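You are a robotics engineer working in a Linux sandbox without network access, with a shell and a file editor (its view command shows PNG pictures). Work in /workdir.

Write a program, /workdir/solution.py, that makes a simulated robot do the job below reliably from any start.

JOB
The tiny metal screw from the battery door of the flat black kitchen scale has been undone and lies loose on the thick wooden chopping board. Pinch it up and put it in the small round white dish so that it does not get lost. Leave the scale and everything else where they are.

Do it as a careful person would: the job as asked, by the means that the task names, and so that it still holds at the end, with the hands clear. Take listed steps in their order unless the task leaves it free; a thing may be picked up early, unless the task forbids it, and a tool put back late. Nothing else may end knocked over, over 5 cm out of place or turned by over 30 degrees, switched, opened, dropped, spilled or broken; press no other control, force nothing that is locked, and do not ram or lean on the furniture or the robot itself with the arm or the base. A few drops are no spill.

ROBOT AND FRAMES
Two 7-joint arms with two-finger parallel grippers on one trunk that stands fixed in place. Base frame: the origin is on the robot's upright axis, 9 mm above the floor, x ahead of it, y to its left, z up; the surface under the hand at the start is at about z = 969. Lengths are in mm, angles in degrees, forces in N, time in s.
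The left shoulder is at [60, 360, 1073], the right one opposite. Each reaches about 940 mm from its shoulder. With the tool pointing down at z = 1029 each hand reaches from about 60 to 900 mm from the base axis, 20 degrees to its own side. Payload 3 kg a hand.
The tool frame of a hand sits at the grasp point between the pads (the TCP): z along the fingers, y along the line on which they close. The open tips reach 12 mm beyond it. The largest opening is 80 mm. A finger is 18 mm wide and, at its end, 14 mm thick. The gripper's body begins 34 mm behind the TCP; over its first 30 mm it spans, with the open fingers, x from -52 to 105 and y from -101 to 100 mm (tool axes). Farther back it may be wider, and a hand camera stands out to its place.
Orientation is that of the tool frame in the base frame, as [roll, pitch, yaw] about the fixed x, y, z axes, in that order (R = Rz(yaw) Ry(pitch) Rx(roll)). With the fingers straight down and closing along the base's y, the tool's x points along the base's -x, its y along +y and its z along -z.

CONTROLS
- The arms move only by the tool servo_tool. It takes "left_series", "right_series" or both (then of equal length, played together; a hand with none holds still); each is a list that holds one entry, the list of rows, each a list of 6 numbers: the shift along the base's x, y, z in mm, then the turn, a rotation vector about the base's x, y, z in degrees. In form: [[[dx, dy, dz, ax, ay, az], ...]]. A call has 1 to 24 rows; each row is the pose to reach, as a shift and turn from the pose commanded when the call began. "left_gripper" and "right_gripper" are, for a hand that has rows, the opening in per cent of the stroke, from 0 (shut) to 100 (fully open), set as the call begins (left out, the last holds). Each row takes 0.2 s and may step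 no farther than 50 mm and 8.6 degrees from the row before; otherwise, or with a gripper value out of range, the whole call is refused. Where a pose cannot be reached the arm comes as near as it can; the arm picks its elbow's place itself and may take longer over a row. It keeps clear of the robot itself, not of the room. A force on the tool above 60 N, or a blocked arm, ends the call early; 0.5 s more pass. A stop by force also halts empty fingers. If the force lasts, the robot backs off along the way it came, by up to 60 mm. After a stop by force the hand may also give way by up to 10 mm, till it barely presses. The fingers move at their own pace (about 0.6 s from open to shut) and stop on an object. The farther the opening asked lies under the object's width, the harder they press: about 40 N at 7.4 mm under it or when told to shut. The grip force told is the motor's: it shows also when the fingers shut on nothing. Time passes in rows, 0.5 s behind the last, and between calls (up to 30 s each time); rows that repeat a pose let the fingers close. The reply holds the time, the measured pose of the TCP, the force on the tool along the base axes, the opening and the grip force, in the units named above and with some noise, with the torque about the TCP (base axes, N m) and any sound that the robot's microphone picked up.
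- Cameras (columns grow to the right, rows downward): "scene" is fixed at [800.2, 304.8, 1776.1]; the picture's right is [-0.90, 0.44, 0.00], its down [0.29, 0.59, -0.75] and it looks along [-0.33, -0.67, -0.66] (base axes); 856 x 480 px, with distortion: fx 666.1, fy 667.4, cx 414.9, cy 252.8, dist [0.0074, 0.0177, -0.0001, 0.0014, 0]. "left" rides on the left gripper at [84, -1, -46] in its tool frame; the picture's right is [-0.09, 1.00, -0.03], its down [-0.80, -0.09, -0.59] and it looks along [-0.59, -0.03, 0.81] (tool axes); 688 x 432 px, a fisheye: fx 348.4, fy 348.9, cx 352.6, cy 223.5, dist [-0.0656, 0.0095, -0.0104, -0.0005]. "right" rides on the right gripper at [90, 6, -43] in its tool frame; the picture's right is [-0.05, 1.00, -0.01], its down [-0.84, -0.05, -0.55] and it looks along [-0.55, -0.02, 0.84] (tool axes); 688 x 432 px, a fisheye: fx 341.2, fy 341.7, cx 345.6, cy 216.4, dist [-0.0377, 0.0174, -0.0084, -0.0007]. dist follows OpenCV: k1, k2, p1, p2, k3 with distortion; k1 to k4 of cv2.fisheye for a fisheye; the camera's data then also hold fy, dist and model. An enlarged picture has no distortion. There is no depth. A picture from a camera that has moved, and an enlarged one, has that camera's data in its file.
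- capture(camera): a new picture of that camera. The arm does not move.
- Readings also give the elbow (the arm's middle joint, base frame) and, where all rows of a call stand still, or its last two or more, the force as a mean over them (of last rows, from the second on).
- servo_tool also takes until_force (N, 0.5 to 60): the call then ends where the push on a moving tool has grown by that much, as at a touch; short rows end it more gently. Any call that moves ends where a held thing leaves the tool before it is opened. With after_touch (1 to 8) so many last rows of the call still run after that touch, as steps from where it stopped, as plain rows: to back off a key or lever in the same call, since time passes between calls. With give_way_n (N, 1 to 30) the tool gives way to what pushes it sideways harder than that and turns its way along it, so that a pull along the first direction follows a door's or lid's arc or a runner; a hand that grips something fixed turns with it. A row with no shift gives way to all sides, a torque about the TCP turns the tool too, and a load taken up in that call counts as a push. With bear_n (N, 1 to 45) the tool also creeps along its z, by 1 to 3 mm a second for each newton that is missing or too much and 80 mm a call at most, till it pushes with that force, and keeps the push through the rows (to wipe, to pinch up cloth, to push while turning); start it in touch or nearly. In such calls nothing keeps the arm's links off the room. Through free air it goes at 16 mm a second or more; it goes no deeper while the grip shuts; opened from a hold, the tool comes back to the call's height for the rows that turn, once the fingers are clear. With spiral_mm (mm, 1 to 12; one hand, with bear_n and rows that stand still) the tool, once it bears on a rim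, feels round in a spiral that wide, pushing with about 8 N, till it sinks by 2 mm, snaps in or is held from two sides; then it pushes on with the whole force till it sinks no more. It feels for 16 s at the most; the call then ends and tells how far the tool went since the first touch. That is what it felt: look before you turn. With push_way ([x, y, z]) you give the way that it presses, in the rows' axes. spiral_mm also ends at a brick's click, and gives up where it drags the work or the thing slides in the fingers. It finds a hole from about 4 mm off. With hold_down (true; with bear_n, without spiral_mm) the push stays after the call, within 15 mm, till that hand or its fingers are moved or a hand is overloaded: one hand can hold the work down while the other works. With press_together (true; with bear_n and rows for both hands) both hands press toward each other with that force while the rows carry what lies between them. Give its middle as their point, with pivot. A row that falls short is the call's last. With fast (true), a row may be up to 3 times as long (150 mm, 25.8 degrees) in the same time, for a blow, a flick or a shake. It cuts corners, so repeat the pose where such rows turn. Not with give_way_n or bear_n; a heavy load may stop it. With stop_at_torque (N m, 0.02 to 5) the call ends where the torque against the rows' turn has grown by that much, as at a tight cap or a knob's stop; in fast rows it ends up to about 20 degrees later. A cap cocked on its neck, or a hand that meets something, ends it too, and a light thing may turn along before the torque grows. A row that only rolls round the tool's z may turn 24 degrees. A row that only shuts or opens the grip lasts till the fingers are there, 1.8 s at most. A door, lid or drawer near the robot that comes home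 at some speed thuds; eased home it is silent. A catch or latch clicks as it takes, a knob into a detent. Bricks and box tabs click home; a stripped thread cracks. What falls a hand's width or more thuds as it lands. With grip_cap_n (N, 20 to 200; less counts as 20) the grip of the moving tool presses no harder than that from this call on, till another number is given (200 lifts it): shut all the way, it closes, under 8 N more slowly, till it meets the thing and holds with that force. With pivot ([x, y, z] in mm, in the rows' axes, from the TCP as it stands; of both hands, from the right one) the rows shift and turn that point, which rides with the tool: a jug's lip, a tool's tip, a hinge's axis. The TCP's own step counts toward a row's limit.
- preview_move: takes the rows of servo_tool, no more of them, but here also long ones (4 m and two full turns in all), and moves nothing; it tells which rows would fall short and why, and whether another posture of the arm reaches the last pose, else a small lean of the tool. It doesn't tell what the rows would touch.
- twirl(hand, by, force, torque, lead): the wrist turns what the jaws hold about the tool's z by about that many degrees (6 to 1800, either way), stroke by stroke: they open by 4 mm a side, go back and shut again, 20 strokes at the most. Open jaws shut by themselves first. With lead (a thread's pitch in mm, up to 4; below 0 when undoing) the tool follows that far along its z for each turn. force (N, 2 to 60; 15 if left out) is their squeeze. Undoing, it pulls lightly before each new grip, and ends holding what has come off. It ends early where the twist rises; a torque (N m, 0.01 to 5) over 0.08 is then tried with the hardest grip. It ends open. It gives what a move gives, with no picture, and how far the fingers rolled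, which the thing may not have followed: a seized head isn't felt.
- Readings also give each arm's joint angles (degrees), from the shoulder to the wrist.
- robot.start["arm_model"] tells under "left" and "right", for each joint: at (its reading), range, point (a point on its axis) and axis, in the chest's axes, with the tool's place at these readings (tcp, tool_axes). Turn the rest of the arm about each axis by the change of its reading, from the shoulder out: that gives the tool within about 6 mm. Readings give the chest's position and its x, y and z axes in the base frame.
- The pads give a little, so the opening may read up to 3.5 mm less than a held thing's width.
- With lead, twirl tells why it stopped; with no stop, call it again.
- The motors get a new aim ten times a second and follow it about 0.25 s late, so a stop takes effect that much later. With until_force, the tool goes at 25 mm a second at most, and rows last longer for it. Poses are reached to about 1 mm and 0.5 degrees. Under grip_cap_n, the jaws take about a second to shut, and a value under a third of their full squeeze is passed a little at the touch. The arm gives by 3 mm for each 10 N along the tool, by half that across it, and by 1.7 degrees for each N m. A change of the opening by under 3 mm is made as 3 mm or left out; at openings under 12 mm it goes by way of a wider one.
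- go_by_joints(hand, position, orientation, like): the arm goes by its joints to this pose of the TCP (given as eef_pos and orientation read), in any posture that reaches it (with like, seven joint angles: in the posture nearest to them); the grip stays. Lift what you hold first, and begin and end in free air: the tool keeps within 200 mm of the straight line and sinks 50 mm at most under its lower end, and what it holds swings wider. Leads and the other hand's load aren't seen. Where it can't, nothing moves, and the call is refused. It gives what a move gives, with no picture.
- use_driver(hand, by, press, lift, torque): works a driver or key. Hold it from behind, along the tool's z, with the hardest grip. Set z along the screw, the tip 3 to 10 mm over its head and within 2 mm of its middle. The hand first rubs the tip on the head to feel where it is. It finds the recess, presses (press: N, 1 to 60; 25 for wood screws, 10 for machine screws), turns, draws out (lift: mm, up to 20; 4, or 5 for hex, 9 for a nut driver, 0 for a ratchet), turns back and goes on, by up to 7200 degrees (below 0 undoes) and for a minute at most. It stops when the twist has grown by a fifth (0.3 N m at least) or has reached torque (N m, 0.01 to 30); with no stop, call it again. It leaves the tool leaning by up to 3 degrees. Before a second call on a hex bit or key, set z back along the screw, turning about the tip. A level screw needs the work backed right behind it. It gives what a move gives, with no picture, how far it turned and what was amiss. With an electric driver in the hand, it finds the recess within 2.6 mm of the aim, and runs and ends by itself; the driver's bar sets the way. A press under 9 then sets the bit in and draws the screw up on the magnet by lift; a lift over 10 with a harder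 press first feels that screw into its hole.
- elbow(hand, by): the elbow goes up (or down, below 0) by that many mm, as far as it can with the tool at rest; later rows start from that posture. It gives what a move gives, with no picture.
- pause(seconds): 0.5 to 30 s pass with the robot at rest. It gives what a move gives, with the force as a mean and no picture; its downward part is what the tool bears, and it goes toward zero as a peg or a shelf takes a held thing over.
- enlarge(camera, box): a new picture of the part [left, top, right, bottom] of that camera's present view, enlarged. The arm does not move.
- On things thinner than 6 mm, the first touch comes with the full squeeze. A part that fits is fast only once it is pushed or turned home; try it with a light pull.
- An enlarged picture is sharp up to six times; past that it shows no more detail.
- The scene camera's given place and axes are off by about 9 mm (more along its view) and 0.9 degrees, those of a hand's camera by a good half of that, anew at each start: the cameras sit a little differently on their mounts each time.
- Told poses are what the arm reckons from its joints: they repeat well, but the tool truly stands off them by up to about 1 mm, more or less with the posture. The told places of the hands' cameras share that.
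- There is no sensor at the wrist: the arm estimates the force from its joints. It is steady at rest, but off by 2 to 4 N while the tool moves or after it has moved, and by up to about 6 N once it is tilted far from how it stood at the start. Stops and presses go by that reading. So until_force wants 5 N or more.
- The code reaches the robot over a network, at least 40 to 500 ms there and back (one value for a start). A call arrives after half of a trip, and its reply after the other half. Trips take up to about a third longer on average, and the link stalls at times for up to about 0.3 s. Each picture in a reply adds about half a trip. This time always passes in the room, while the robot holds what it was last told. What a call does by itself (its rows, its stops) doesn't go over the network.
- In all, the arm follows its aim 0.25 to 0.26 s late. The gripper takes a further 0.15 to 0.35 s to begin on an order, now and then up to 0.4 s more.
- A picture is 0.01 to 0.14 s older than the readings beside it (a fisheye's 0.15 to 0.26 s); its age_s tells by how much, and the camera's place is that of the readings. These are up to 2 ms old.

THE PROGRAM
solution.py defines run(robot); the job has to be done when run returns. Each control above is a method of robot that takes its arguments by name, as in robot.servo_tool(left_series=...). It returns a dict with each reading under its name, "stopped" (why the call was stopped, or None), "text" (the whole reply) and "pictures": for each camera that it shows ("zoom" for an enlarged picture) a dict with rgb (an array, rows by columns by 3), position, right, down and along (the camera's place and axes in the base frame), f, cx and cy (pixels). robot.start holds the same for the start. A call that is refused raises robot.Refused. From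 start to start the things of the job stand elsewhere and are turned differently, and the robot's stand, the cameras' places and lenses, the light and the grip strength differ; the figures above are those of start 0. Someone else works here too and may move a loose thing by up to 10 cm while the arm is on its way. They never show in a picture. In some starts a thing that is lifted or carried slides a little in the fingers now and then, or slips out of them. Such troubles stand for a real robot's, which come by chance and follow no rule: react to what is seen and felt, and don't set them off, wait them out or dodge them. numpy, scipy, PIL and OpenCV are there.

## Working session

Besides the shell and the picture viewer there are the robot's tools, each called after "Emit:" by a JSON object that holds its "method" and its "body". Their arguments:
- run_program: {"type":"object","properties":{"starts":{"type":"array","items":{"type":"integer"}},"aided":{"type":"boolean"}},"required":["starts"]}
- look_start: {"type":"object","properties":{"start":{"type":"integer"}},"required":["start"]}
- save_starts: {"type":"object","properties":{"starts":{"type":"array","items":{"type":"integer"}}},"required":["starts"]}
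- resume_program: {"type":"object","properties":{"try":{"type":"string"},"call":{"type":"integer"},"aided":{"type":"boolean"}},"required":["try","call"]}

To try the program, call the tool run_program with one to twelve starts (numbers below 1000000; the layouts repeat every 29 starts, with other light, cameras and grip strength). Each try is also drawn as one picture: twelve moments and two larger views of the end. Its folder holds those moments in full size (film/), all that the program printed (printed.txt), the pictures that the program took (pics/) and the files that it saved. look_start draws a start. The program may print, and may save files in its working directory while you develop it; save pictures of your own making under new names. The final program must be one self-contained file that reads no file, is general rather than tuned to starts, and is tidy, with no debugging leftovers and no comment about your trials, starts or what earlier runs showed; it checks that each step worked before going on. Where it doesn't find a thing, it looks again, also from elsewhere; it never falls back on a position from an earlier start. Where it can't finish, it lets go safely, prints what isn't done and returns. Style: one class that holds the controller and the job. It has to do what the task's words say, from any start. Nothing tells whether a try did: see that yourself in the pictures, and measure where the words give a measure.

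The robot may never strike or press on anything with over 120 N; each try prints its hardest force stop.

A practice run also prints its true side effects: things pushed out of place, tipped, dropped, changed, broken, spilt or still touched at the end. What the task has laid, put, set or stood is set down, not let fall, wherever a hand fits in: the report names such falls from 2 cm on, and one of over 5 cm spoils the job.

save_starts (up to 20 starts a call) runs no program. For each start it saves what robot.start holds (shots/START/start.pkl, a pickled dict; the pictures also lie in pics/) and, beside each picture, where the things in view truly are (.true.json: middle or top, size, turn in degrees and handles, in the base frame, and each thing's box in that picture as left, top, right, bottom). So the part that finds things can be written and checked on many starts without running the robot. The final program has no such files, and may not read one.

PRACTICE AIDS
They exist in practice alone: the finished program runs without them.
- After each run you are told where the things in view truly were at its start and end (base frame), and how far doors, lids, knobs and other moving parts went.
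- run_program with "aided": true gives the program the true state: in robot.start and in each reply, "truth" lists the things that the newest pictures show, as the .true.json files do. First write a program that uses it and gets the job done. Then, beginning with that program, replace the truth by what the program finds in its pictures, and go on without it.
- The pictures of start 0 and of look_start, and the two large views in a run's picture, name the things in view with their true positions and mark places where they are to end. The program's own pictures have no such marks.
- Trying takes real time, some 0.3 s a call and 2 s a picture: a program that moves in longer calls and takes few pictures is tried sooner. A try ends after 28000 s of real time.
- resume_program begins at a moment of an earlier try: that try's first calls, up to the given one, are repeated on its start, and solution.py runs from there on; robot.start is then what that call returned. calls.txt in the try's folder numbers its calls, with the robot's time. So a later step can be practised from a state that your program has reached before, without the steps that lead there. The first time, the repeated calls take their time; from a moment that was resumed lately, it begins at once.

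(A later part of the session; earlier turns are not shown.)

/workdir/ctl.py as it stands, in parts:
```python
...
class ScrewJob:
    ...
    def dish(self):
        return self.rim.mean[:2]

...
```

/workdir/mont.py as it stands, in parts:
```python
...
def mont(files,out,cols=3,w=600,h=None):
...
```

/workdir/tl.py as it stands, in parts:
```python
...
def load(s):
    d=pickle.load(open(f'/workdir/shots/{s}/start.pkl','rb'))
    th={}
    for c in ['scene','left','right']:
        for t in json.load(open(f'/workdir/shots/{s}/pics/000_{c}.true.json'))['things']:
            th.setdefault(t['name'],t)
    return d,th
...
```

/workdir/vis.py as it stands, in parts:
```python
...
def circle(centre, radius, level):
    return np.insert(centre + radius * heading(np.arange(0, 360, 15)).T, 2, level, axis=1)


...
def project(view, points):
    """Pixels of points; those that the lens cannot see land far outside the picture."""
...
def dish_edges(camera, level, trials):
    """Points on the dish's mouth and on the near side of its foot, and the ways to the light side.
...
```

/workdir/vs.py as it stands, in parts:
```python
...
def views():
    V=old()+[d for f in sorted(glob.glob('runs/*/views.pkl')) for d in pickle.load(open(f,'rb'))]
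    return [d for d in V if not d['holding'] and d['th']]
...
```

Emit:
{"method": "run_program", "body": {"starts": [26,19,18,23,24,8,9,2], "aided": true}}

```text
start 26: the program ran to its end; ended at 57 s after 24 calls; force stops 0; side effects: none; picture: runs/011_start26/film.png
truly, at the start (base frame, mm): screw middle [581.0, 287.0, 900.0], turned -99.0 degrees; ramekin middle [561.0, 345.0, 917.0], turned 111.0 degrees; microwave stop button middle [693.0, 626.0, 979.0], slid to -0.0 (shut 0.0, open 2.0); microwave door middle [553.0, 757.0, 971.0], turned to 0.0 degrees (shut 0.0, open 100.0); microwave start button middle [721.0, 603.0, 979.0], slid to -0.0 (shut 0.0, open 2.0); microwave time dial middle [702.0, 608.0, 912.0], turned to 0.0 degrees (shut 0.0, open 240.0); speaker middle [649.0, 846.0, 1112.0], turned -39.0 degrees; speaker stand middle [679.0, 831.0, 1147.0], turned -39.0 degrees; kitchen scale middle [674.0, 161.0, 905.0], turned 100.0 degrees; chopping board middle [654.0, 248.0, 871.0], turned -80.0 degrees; microwave middle [678.0, 831.0, 965.0], turned -39.0 degrees
truly, at the end (base frame, mm): screw middle [550.0, 347.0, 903.0], turned -94.0 degrees; ramekin middle [562.0, 345.0, 917.0], turned 111.0 degrees; chopping board middle [654.0, 248.0, 871.0], turned -80.0 degrees; kitchen scale middle [675.0, 161.0, 905.0], turned 100.0 degrees; kitchen scale tare button middle [738.0, 218.0, 914.0], slid to -0.0 (shut 0.0, open 2.0); microwave stop button middle [693.0, 626.0, 979.0], slid to -0.0 (shut 0.0, open 2.0); microwave time dial middle [702.0, 608.0, 912.0], turned to 0.0 degrees (shut 0.0, open 240.0); microwave start button middle [721.0, 603.0, 979.0], slid to -0.0 (shut 0.0, open 2.0); microwave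 door middle [553.0, 757.0, 971.0], turned to 0.0 degrees (shut 0.0, open 100.0)
truly, parts that move: microwave stop button slides from 0 (shut) to 2 (open) mm: -0 at the start, -0 to -0 on the way, -0 at the end; microwave door turns from 0 (shut) to 100 (open) degrees: 0 at the start, 0 to 0 on the way, 0 at the end; microwave start button slides from 0 (shut) to 2 (open) mm: -0 at the start, -0 to -0 on the way, -0 at the end; microwave time dial turns from 0 (shut) to 240 (open) degrees: 0 at the start, 0 to 0 on the way, 0 at the end; kitchen scale tare button slides from 0 (shut) to 2 (open) mm: -0 at the start, -0 to -0 on the way, -0 at the end; toaster cancel button slides from 0 (shut) to 2 (open) mm: -0 at the start, -0 to -0 on the way, -0 at the end; pepper mill button slides from 0 (shut) to 2 (open) mm: -0 at the start, -0 to -0 on the way, -0 at the end; toaster lever slides from 0 (shut) to 70 (open) mm: -0 at the start, -0 to -0 on the way, -0 at the end
The screw lies in the dish.

start 19: the program ran to its end; ended at 84 s after 36 calls; force stops 0; side effects: none; picture: runs/011_start19/film.png
truly, at the start (base frame, mm): screw middle [662.0, -152.0, 930.0], turned -91.0 degrees; ramekin middle [675.0, -85.0, 948.0], turned 70.0 degrees; kitchen scale middle [614.0, -331.0, 935.0], turned 53.0 degrees; kitchen scale tare button middle [703.0, -339.0, 945.0], slid to -0.0 (shut 0.0, open 2.0); pepper mill button middle [801.0, -579.0, 1034.0], slid to -0.0 (shut 0.0, open 2.0); chopping board middle [666.0, -253.0, 900.0], turned -127.0 degrees; microwave door middle [927.0, 168.0, 1004.0], turned to 0.0 degrees (shut 0.0, open 100.0); electric pepper mill middle [801.0, -579.0, 953.0], turned -148.0 degrees; microwave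 stop button middle [950.0, -31.0, 1013.0], slid to -0.0 (shut 0.0, open 2.0)
truly, at the end (base frame, mm): screw middle [672.0, -85.0, 933.0], turned -65.0 degrees; ramekin middle [675.0, -85.0, 948.0], turned 70.0 degrees; kitchen scale middle [614.0, -331.0, 935.0], turned 53.0 degrees; oven mode dial middle [317.0, -452.0, 773.0], turned to 0.0 degrees (shut 0.0, open 270.0); chopping board middle [666.0, -253.0, 900.0], turned -127.0 degrees; kitchen scale tare button middle [703.0, -339.0, 945.0], slid to -0.0 (shut 0.0, open 2.0)
truly, parts that move: kitchen scale tare button slides from 0 (shut) to 2 (open) mm: -0 at the start, -0 to -0 on the way, -0 at the end; pepper mill button slides from 0 (shut) to 2 (open) mm: -0 at the start, -0 to -0 on the way, -0 at the end; microwave door turns from 0 (shut) to 100 (open) degrees: 0 at the start, 0 to 0 on the way, 0 at the end; microwave stop button slides from 0 (shut) to 2 (open) mm: -0 at the start, -0 to -0 on the way, -0 at the end; oven mode dial turns from 0 (shut) to 270 (open) degrees: 0 at the start, 0 to 0 on the way, 0 at the end; microwave start button slides from 0 (shut) to 2 (open) mm: -0 at the start, -0 to -0 on the way, -0 at the end; microwave time dial turns from 0 (shut) to 240 (open) degrees: 0 at the start, 0 to 0 on the way, 0 at the end; toaster lever slides from 0 (shut) to 73 (open) mm: -0 at the start, -0 to -0 on the way, -0 at the end
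The screw lies in the dish.

start 18: the program ran to its end; ended at 50 s after 23 calls; force stops 0; side effects: none; picture: runs/011_start18/film.png
truly, at the start (base frame, mm): screw middle [585.0, -193.0, 927.0], turned 96.0 degrees; ramekin middle [653.0, -215.0, 946.0], turned 91.0 degrees; kitchen scale middle [567.0, -328.0, 933.0], turned 57.0 degrees; kitchen scale tare button middle [656.0, -330.0, 942.0], slid to -0.0 (shut 0.0, open 2.0); chopping board middle [614.0, -247.0, 898.0], turned -123.0 degrees
truly, at the end (base frame, mm): screw middle [652.0, -212.0, 931.0], turned 105.0 degrees; ramekin middle [654.0, -215.0, 946.0], turned 91.0 degrees; kitchen scale middle [567.0, -328.0, 933.0], turned 57.0 degrees; chopping board middle [614.0, -247.0, 898.0], turned -123.0 degrees; oven mode dial middle [313.0, -466.0, 772.0], turned to 0.0 degrees (shut 0.0, open 270.0); kitchen scale tare button middle [656.0, -330.0, 942.0], slid to -0.0 (shut 0.0, open 2.0)
truly, parts that move: kitchen scale tare button slides from 0 (shut) to 2 (open) mm: -0 at the start, -0 to -0 on the way, -0 at the end; oven mode dial turns from 0 (shut) to 270 (open) degrees: 0 at the start, 0 to 0 on the way, 0 at the end; microwave start button slides from 0 (shut) to 2 (open) mm: -0 at the start, -0 to -0 on the way, -0 at the end; microwave time dial turns from 0 (shut) to 240 (open) degrees: 0 at the start, 0 to 0 on the way, 0 at the end; microwave stop button slides from 0 (shut) to 2 (open) mm: -0 at the start, -0 to -0 on the way, -0 at the end; toaster cancel button slides from 0 (shut) to 2 (open) mm: -0 at the start, -0 to -0 on the way, -0 at the end; toaster lever slides from 0 (shut) to 73 (open) mm: -0 at the start, -0 to -0 on the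 way, -0 at the end; toaster browning dial turns from 0 (shut) to 250 (open) degrees: 100 at the start, 100 to 100 on the way, 100 at the end
The screw lies in the dish.

start 23: the program ran to its end; ended at 81 s after 36 calls; force stops 0; side effects: none; picture: runs/011_start23/film.png
truly, at the start (base frame, mm): screw middle [566.0, 290.0, 974.0], turned -74.0 degrees; ramekin middle [573.0, 380.0, 993.0], turned 15.0 degrees; kitchen scale middle [613.0, 111.0, 980.0], turned 82.0 degrees
truly, at the end (base frame, mm): screw middle [569.0, 350.0, 978.0], turned -62.0 degrees; ramekin middle [570.0, 350.0, 993.0], turned 15.0 degrees; chopping board middle [622.0, 207.0, 943.0], turned -98.0 degrees; kitchen scale middle [614.0, 111.0, 980.0], turned 82.0 degrees; kitchen scale tare button middle [698.0, 148.0, 990.0], slid to -0.0 (shut 0.0, open 2.0)
truly, parts that move: kitchen scale tare button slides from 0 (shut) to 2 (open) mm: -0 at the start, -0 to -0 on the way, -0 at the end; microwave time dial turns from 0 (shut) to 240 (open) degrees: 0 at the start, 0 to 0 on the way, 0 at the end; microwave start button slides from 0 (shut) to 2 (open) mm: -0 at the start, -0 to -0 on the way, -0 at the end; microwave stop button slides from 0 (shut) to 2 (open) mm: -0 at the start, -0 to -0 on the way, -0 at the end; toaster cancel button slides from 0 (shut) to 2 (open) mm: -0 at the start, -0 to -0 on the way, -0 at the end; toaster lever slides from 0 (shut) to 76 (open) mm: -0 at the start, -0 to -0 on the way, -0 at the end; toaster browning dial turns from 0 (shut) to 250 (open) degrees: 100 at the start, 100 to 100 on the way, 100 at the end; pepper mill button slides from 0 (shut) to 2 (open) mm: -0 at the start, -0 to -0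 on the way, -0 at the end
The screw lies in the dish.

start 24: the program ran to its end; ended at 76 s after 36 calls; force stops 0; side effects: none; picture: runs/011_start24/film.png
truly, at the start (base frame, mm): screw middle [721.0, -268.0, 1024.0], turned -123.0 degrees; ramekin middle [775.0, -195.0, 1044.0], turned 60.0 degrees; kitchen scale middle [666.0, -408.0, 1030.0], turned 42.0 degrees
truly, at the end (base frame, mm): screw middle [775.0, -193.0, 1028.0], turned -108.0 degrees; ramekin middle [775.0, -195.0, 1044.0], turned 60.0 degrees; kitchen scale middle [666.0, -408.0, 1030.0], turned 42.0 degrees; chopping board middle [739.0, -335.0, 991.0], turned -138.0 degrees; oven mode dial middle [260.0, -523.0, 851.0], turned to 0.0 degrees (shut 0.0, open 270.0); kitchen scale tare button middle [761.0, -436.0, 1040.0], slid to -0.0 (shut 0.0, open 2.0)
truly, parts that move: oven mode dial turns from 0 (shut) to 270 (open) degrees: 0 at the start, 0 to 0 on the way, 0 at the end; kitchen scale tare button slides from 0 (shut) to 2 (open) mm: -0 at the start, -0 to -0 on the way, -0 at the end; microwave start button slides from 0 (shut) to 2 (open) mm: -0 at the start, -0 to -0 on the way, -0 at the end; microwave time dial turns from 0 (shut) to 240 (open) degrees: 0 at the start, 0 to 0 on the way, 0 at the end; microwave stop button slides from 0 (shut) to 2 (open) mm: -0 at the start, -0 to -0 on the way, -0 at the end; toaster lever slides from 0 (shut) to 81 (open) mm: -0 at the start, -0 to -0 on the way, -0 at the end; toaster browning dial turns from 0 (shut) to 250 (open) degrees: 100 at the start, 100 to 100 on the way, 100 at the end; pepper mill button slides from 0 (shut) to 2 (open) mm: -0 at the start, -0 to -0 on the way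, -0 at the end
The screw lies in the dish.

start 8: the program ran to its end; ended at 555 s after 301 calls; force stops 0; side effects: none; picture: runs/011_start8/film.png
truly, at the start (base frame, mm): screw middle [750.0, -99.0, 1008.0], turned -139.0 degrees; ramekin middle [839.0, -68.0, 1028.0], turned 120.0 degrees; kitchen scale middle [716.0, -269.0, 1014.0], turned 50.0 degrees; kitchen scale tare button middle [812.0, -283.0, 1025.0], slid to -0.0 (shut 0.0, open 2.0); chopping board middle [778.0, -188.0, 976.0], turned -130.0 degrees
truly, at the end (base frame, mm): screw middle [676.0, -102.0, 1007.0], turned -112.0 degrees; ramekin middle [838.0, -121.0, 1028.0], turned 120.0 degrees; kitchen scale middle [716.0, -269.0, 1014.0], turned 50.0 degrees; chopping board middle [778.0, -188.0, 976.0], turned -130.0 degrees; kitchen scale tare button middle [812.0, -283.0, 1025.0], slid to -0.0 (shut 0.0, open 2.0); oven mode dial middle [324.0, -448.0, 838.0], turned to 0.0 degrees (shut 0.0, open 270.0)
truly, parts that move: kitchen scale tare button slides from 0 (shut) to 2 (open) mm: -0 at the start, -0 to -0 on the way, -0 at the end; oven mode dial turns from 0 (shut) to 270 (open) degrees: 0 at the start, 0 to 0 on the way, 0 at the end; microwave time dial turns from 0 (shut) to 240 (open) degrees: 0 at the start, 0 to 0 on the way, 0 at the end; microwave start button slides from 0 (shut) to 2 (open) mm: -0 at the start, -0 to -0 on the way, -0 at the end; microwave stop button slides from 0 (shut) to 2 (open) mm: -0 at the start, -0 to -0 on the way, -0 at the end; toaster cancel button slides from 0 (shut) to 2 (open) mm: -0 at the start, -0 to -0 on the way, -0 at the end; toaster lever slides from 0 (shut) to 79 (open) mm: -0 at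 the start, -0 to -0 on the way, -0 at the end; microwave door turns from 0 (shut) to 100 (open) degrees: 0 at the start, 0 to 0 on the way, 0 at the end
Trying again: stopped in row 5 (right hand): the held thing left the tool; the commanded pose is now the measured one
Trying again: the fingertips did not come down on the board
Not done: the screw is not in the dish.

start 9: the program ran to its end; ended at 75 s after 34 calls; force stops 0; side effects: none; picture: runs/011_start9/film.png
truly, at the start (base frame, mm): screw middle [605.0, 263.0, 934.0], turned -118.0 degrees; ramekin middle [649.0, 369.0, 953.0], turned -104.0 degrees; kitchen scale middle [667.0, 91.0, 939.0], turned 84.0 degrees; microwave door middle [648.0, 684.0, 1009.0], turned to 0.0 degrees (shut 0.0, open 100.0); kitchen scale tare button middle [749.0, 129.0, 949.0], slid to -0.0 (shut 0.0, open 2.0); chopping board middle [673.0, 185.0, 904.0], turned -96.0 degrees; microwave stop button middle [782.0, 532.0, 1018.0], slid to -0.0 (shut 0.0, open 2.0); speaker middle [758.0, 768.0, 1158.0], turned -44.0 degrees; microwave start button middle [810.0, 505.0, 1018.0], slid to -0.0 (shut 0.0, open 2.0)
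truly, at the end (base frame, mm): screw middle [652.0, 365.0, 938.0], turned -15.0 degrees; ramekin middle [650.0, 369.0, 953.0], turned -104.0 degrees; chopping board middle [673.0, 185.0, 904.0], turned -96.0 degrees; kitchen scale middle [667.0, 91.0, 939.0], turned 84.0 degrees; microwave door middle [648.0, 684.0, 1009.0], turned to 0.0 degrees (shut 0.0, open 100.0); microwave stop button middle [782.0, 532.0, 1018.0], slid to -0.0 (shut 0.0, open 2.0); kitchen scale tare button middle [749.0, 129.0, 949.0], slid to -0.0 (shut 0.0, open 2.0)
truly, parts that move: microwave door turns from 0 (shut) to 100 (open) degrees: 0 at the start, 0 to 0 on the way, 0 at the end; kitchen scale tare button slides from 0 (shut) to 2 (open) mm: -0 at the start, -0 to -0 on the way, -0 at the end; microwave stop button slides from 0 (shut) to 2 (open) mm: -0 at the start, -0 to -0 on the way, -0 at the end; microwave start button slides from 0 (shut) to 2 (open) mm: -0 at the start, -0 to -0 on the way, -0 at the end; microwave time dial turns from 0 (shut) to 240 (open) degrees: 0 at the start, 0 to 0 on the way, 0 at the end; toaster cancel button slides from 0 (shut) to 2 (open) mm: -0 at the start, -0 to -0 on the way, -0 at the end; toaster lever slides from 0 (shut) to 74 (open) mm: -0 at the start, -0 to -0 on the way, -0 at the end; toaster browning dial turns from 0 (shut) to 250 (open) degrees: 100 at the start, 100 to 100 on the way, 100 at the end
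Trying again: stopped in row 6 (left hand): the held thing left the tool; the commanded pose is now the measured one
The screw lies in the dish.

start 2: the program ran to its end; ended at 47 s after 24 calls; force stops 0; side effects: none; picture: runs/011_start2/film.png
truly, at the start (base frame, mm): screw middle [621.0, -253.0, 899.0], turned 40.0 degrees; ramekin middle [784.0, -238.0, 917.0], turned 107.0 degrees; kitchen scale middle [576.0, -373.0, 904.0], turned 49.0 degrees; kitchen scale tare button middle [660.0, -387.0, 914.0], slid to -0.0 (shut 0.0, open 2.0); chopping board middle [631.0, -302.0, 871.0], turned -131.0 degrees
truly, at the end (base frame, mm): screw middle [778.0, -239.0, 903.0], turned 98.0 degrees; ramekin middle [785.0, -238.0, 917.0], turned 107.0 degrees; kitchen scale middle [576.0, -373.0, 904.0], turned 49.0 degrees; chopping board middle [631.0, -302.0, 871.0], turned -131.0 degrees; kitchen scale tare button middle [660.0, -387.0, 914.0], slid to -0.0 (shut 0.0, open 2.0); oven mode dial middle [281.0, -475.0, 749.0], turned to 0.0 degrees (shut 0.0, open 270.0)
truly, parts that move: kitchen scale tare button slides from 0 (shut) to 2 (open) mm: -0 at the start, -0 to -0 on the way, -0 at the end; oven mode dial turns from 0 (shut) to 270 (open) degrees: 0 at the start, 0 to 0 on the way, 0 at the end; microwave time dial turns from 0 (shut) to 240 (open) degrees: 0 at the start, 0 to 0 on the way, 0 at the end; microwave start button slides from 0 (shut) to 2 (open) mm: -0 at the start, -0 to -0 on the way, -0 at the end; microwave stop button slides from 0 (shut) to 2 (open) mm: -0 at the start, -0 to -0 on the way, -0 at the end; toaster lever slides from 0 (shut) to 70 (open) mm: -0 at the start, -0 to -0 on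 the way, -0 at the end; microwave door turns from 0 (shut) to 100 (open) degrees: 0 at the start, 0 to 0 on the way, 0 at the end; toaster browning dial turns from 0 (shut) to 250 (open) degrees: 100 at the start, 100 to 100 on the way, 100 at the end
The screw lies in the dish.
```

```bash
cd /workdir && python sm.py runs/011_* | cut -c1-620; echo; sed -n 4,42p runs/011_start8/txt.txt | cut -c1-175 | sed 's/err \[[^]]*\] //'
```

```text
011_start18 dz -2,-3 d.77/4 s.82/2 d.77/2 s.75/1 P(y5 ln0 open22 cost-5 rel0 clear5.5)>3.26 o2.4 d.66/3 R(y14 ln0 gap0.0 clear4.9)>0.14 o2.4 d.60/3 <in dish True>
011_start19 dz -2,-2 d.74/2 s.7/1 d.73/2 s.82/3 P(y91 ln0 open47 WEAK cost2 rel-90 clear5.0)>3.23 o29.4 SHIFT[86.6, -50.0]>0.39 o29.4 d.79/1 s.76/1 P(y-1 ln0 open22 cost-5 rel-0 clear18.2)>-0.1 o2.0 d.57/3 R(y24 ln0 gap0.0 clear4.7)>-0.0 o2.0 d.62/0 <in dish True>
011_start2 dz -6,-6 d.77/3 s.84/2 d.53/27 d.52/32 s.69/7,.45/141 P(y-52 ln0 open22 cost-4 rel0 clear12.7)>12.3 o2.1 d.65/1 R(y10 ln0 gap0.0 clear3.7)>0.29 o2.1 d.63/1 <in dish True>
011_start23 dz 1,1 d.73/3 s.72/3 d.69/1 d.69/1 s.46/3 P(y-78 ln5 open48 WEAK cost9 rel82 clear3.1)>2.19 o30.6 SHIFT[110.0, 0.0]>0.69 o30.6 d.59/2 s.7/1 P(y16 ln0 open22 cost-4 rel-0 clear18.3)>0.37 o2.3 d.64/1 R(y29 ln0 gap0.0 clear6.4)>-0.0 o2.3 d.65/1 <in dish True>
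011_start24 dz 0,0 d.74/5 s.76/3 d.64/1 s.73/3 P(y58 ln0 open50 WEAK cost2 rel-90 clear3.9)>-0.1 o32.9 SHIFT[63.6, -63.6]>0.5 o32.9 d.57/1 s.73/1 P(y-32 ln0 open22 cost-4 rel0 clear16.4)>0.00 o2.4 d.64/1 R(y-17 ln0 gap0.0 clear4.6)>0.03 o2.4 d.59/1 <in dish True>
011_start26 dz -4,-4 d.61/2 s.72/3 d.61/1 s.63/2 P(y-39 ln0 open32 cost1 rel-30 clear5.3)>0.87 o5.5 d.67/3 R(y-2 ln0 gap0.0 clear4.2)>0.10 o5.5 d.49/4 <in dish True>
011_start8 dz -7,-7 d.65/5 s.73/6 dX.41/5 s.71/2,.39/107 P(y-19 ln0 open32 cost-1 rel30 clear5.2)>7.22 o2.7 R(y20 ln12 gap3.0 clear4.1) <!! move: stopped in row 5 (right hand): the held thing left > d.57/4 d.57/4 s.69/1 P(y49 ln0 open29 cost-2 rel-20 clear6.1)>46.8  d.71/2 d.72/2 s.7/1 P(y-22 ln0 open49 WEAK cost1 rel-90 clear6.4)>0.30 o32.3 SHIFT[-90.0, 0.0]>0.70 o32.3 d.55/3 s d.54/7 s d.63/3 s d.63/4 s d.51/5 s d.47/2 s d.58/3 s dX.37/3 s d.52/3 s d.72/1 s.4/124 d.52/10 s d.62/2 s.47/108 d.70/3 s.5/138,.48/3 <in dish False> d.50/9 s d.64/3 s d.54/7 s.39/1 d.56/3 s d.62/4 s d.47/6 s d.46/4 s d.63/3 s d.46/3 s d
011_start9 dz -5,-5 d.75/2 s.83/1 d.68/2 s.81/2 P(y-28 ln0 open22 cost-4 rel0 clear3.6)>1.78 o2.5 <!! move: stopped in row 6 (left hand): the held thing left t> d.67/1 s.78/1 d.68/3 s.79/1 P(y26 ln0 open22 cost-4 rel-0 clear4.2)>0.01 o2.5 d.73/2 R(y76 ln0 gap0.0 clear5.1)>-0.0 o2.5 d.68/1 <in dish True>

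  t12.9 move [404.8, 157.2, 1286.8, 34.9, -0.1, 0.0] F[0.2, -3.1, -0.7] o80.0  
  t14.9 move [477.9, -207.1, 1277.2, 20.1, 0.0, 0.0] F[-1.2, -0.1, 0.4] o80.0  
dish True 0.65 [841.5, -72.2, 1044.8, 43.2] level 997.4 doubt 14.2 p 1.054 TRUE [839.0, -68.0, 1028.0] 120.0
screws [([750.0, -104.8], 131, 0.73)] TRUE [750.0, -99.0, 1008.0] -139.0
  t19.6 move [477.9, -207.1, 1079.4, 20.1, 0.0, 0.0] F[-0.5, -1.3, -0.4] o80.0  
survey right board [786.0, -180.7] 49.5 scale [725.3, -276.8] mount [3.7, -3.1, -3.4, -0.5, 0.0, 0.4]
plan_pinch [750.0, -104.8, 1009.4, -19.1, 0.0, -0.0] open 32 firm True cost -1 rel 30 clear 5.2
  t22.9 move [750.0, -104.8, 1079.4, -19.1, 0.0, 0.0] F[-0.8, -1.3, -0.7] o80.0  
dish False 0.41 [841.5, -72.2, 1044.8, 43.2] level 997.4 doubt 14.2 p 1.054 TRUE [839.0, -68.0, 1028.0] 120.0
screws [([752.0, -99.4], 131, 0.71), ([825.4, -23.2], 29, 0.39)] TRUE [750.0, -99.0, 1008.0] -139.0
plan_pinch [752.0, -99.4, 1009.4, -19.2, 0.0, -0.0] open 32 firm True cost -1 rel 30 clear 5.2
  t26.1 move [752.0, -99.4, 1077.0, -19.2, 0.0, 0.0] F[-0.6, -0.6, 0.0] o32.3  
  t28.6 move [752.0, -99.4, 1035.7, -19.2, 0.0, 0.0] F[-0.2, -0.2, 1.6] o32.3  
  t34.6 move [752.0, -99.4, 983.0, -19.2, 0.0, 0.0] F[-0.1, -0.7, 1.1] o32.3 TOUCH 
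lower 7.22732105705461
  t37.0 move [751.5, -99.3, 1016.1, -19.2, -0.0, -0.1] F[0.4, -1.3, 2.8] o2.7  
  t38.6 move [751.5, -99.3, 1069.9, -19.2, -0.0, -0.1] F[0.2, 0.1, 0.5] o2.7  
plan_release [828.9, -76.9, 1025.3, 20.2, 11.3, 4.1] gap 3.0 clear 4.1
!! move: stopped in row 5 (right hand): the held thing left the tool; the comma at [771.4, -96.9, 1068.8, 14.4, -0.3, 0.0]
plan_pinch [750.0, -97.1, 1016.6, -19.2, 0.0, -0.0] open 32 firm True cost 0 rel 30 clear 5.2
  t41.6 move [771.4, -96.9, 1069.9, 14.4, -0.3, 0.0] F[0.1, 0.2, -0.2] o0.0  
  t43.8 move [752.0, -99.4, 1086.6, -19.2, 0.0, 0.0] F[-1.1, -1.1, -0.2] o79.8  
dish True 0.57 [835.4, -66.7, 1051.3, 42.6] level 1004.6 doubt 0.6 p 1.038 TRUE [839.0, -68.0, 1028.0] 120.0
dish True 0.57 [835.4, -67.1, 1051.3, 42.6] level 1004.6 doubt 0.6 p 1.039 TRUE [839.0, -68.0, 1028.0] 120.0
screws [([765.8, -100.3], 69, 0.69)] TRUE [767.0, -101.0, 1007.0] -111.0
plan_pinch [765.8, -100.3, 1016.6, 48.9, 0.0, 0.0] open 29 firm True cost -2 rel -20 clear 6.1
  t48.6 move [765.8, -100.3, 1069.9, 48.9, 0.0, 0.0] F[0.1, -0.4, 0.2] o28.6  
  t50.0 move [765.8, -100.3, 1022.5, 48.9, 0.0, 0.0] F[1.4, -1.2, 0.6] o28.6 TOUCH 
lower 46.80790297366559
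plan_pinch [765.4, -101.3, 1017.3, 68.9, 1.8, 4.7] open 22 firm True cost -0 rel 0 clear 3.1
  t51.2 move [766.2, -100.0, 1069.9, 48.8, 0.1, 0.1] F[0.0, -0.1, 0.3] o28.6  
  t53.0 move [765.8, -100.3, 1086.6, 68.9, 0.0, 0.0] F[0.7, 0.1, -0.1] o80.0  
dish True 0.71 [835.9, -121.1, 1051.4, 42.6] level 1004.6 doubt 0.6 p 1.040 TRUE [838.0, -122.0, 1028.0] 120.0
dish True 0.72 [836.2, -121.1, 1051.4, 42.7] level 1004.6 doubt 0.6 p 1.040 TRUE [838.0, -122.0, 1028.0] 120.0
screws [([767.6, -100.2], 68, 0.7)] TRUE [767.0, -101.0, 1007.0] -111.0
plan_pinch [767.6, -100.2, 1016.6, -22.5, 0.0, -0.0] open 49 firm False cost 1 rel -90 clear 6.4
  t58.2 move [767.6, -100.2, 1070.0, -22.5, 0.0, 0.0] F[-0.6, -0.4, 1.6] o48.9  
  t61.0 move [767.6, -100.2, 1022.5, -22.5, 0.0, 0.0] F[0.2, 0.0, -0.4] o48.9  
  t63.7 move [767.6, -100.2, 1010.7, -22.5, 0.0, 0.0] F[-0.1, -0.4, 1.0] o48.9 TOUCH 
```

```bash
cd /workdir && export OMP_NUM_THREADS=1 OPENBLAS_NUM_THREADS=1 && python replay.py runs/011_* && cat > sv.py <<'E'
"""sv.py run:index ... draws the views with the believed dish."""
import sys,pickle; from final import *; from mont import mont
ims=[]
for a in sys.argv[1:]:
    r,i=a.split(':'); d=pickle.load(open(f'runs/{r}/views.pkl','rb'))[int(i)]; v=d['view']; m=d['rim'].mean
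    im=(v.rgb[...,::-1]*(0.6+0.4*v.clear[...,None])).astype(np.uint8).copy()
    for q in project(v,dish_edges(v.place,m[2],np.array([[*m[:2],m[3]/41]]))[0][0]): cv2.circle(im,tuple(q.round().astype(int).tolist()),2,(0,255,0) if d['found'] else (0,0,255),-1)
    cv2.putText(im,a,(5,20),0,.7,(0,255,255),2); ims.append(im)
mont(ims,'v/a.png',min(3,len(ims)),520)
E
python sv.py 011_start2:1 011_start8:1 010_start0:1 011_start23:2 011_start26:3 011_start8:13
```

```text
(no output)
```

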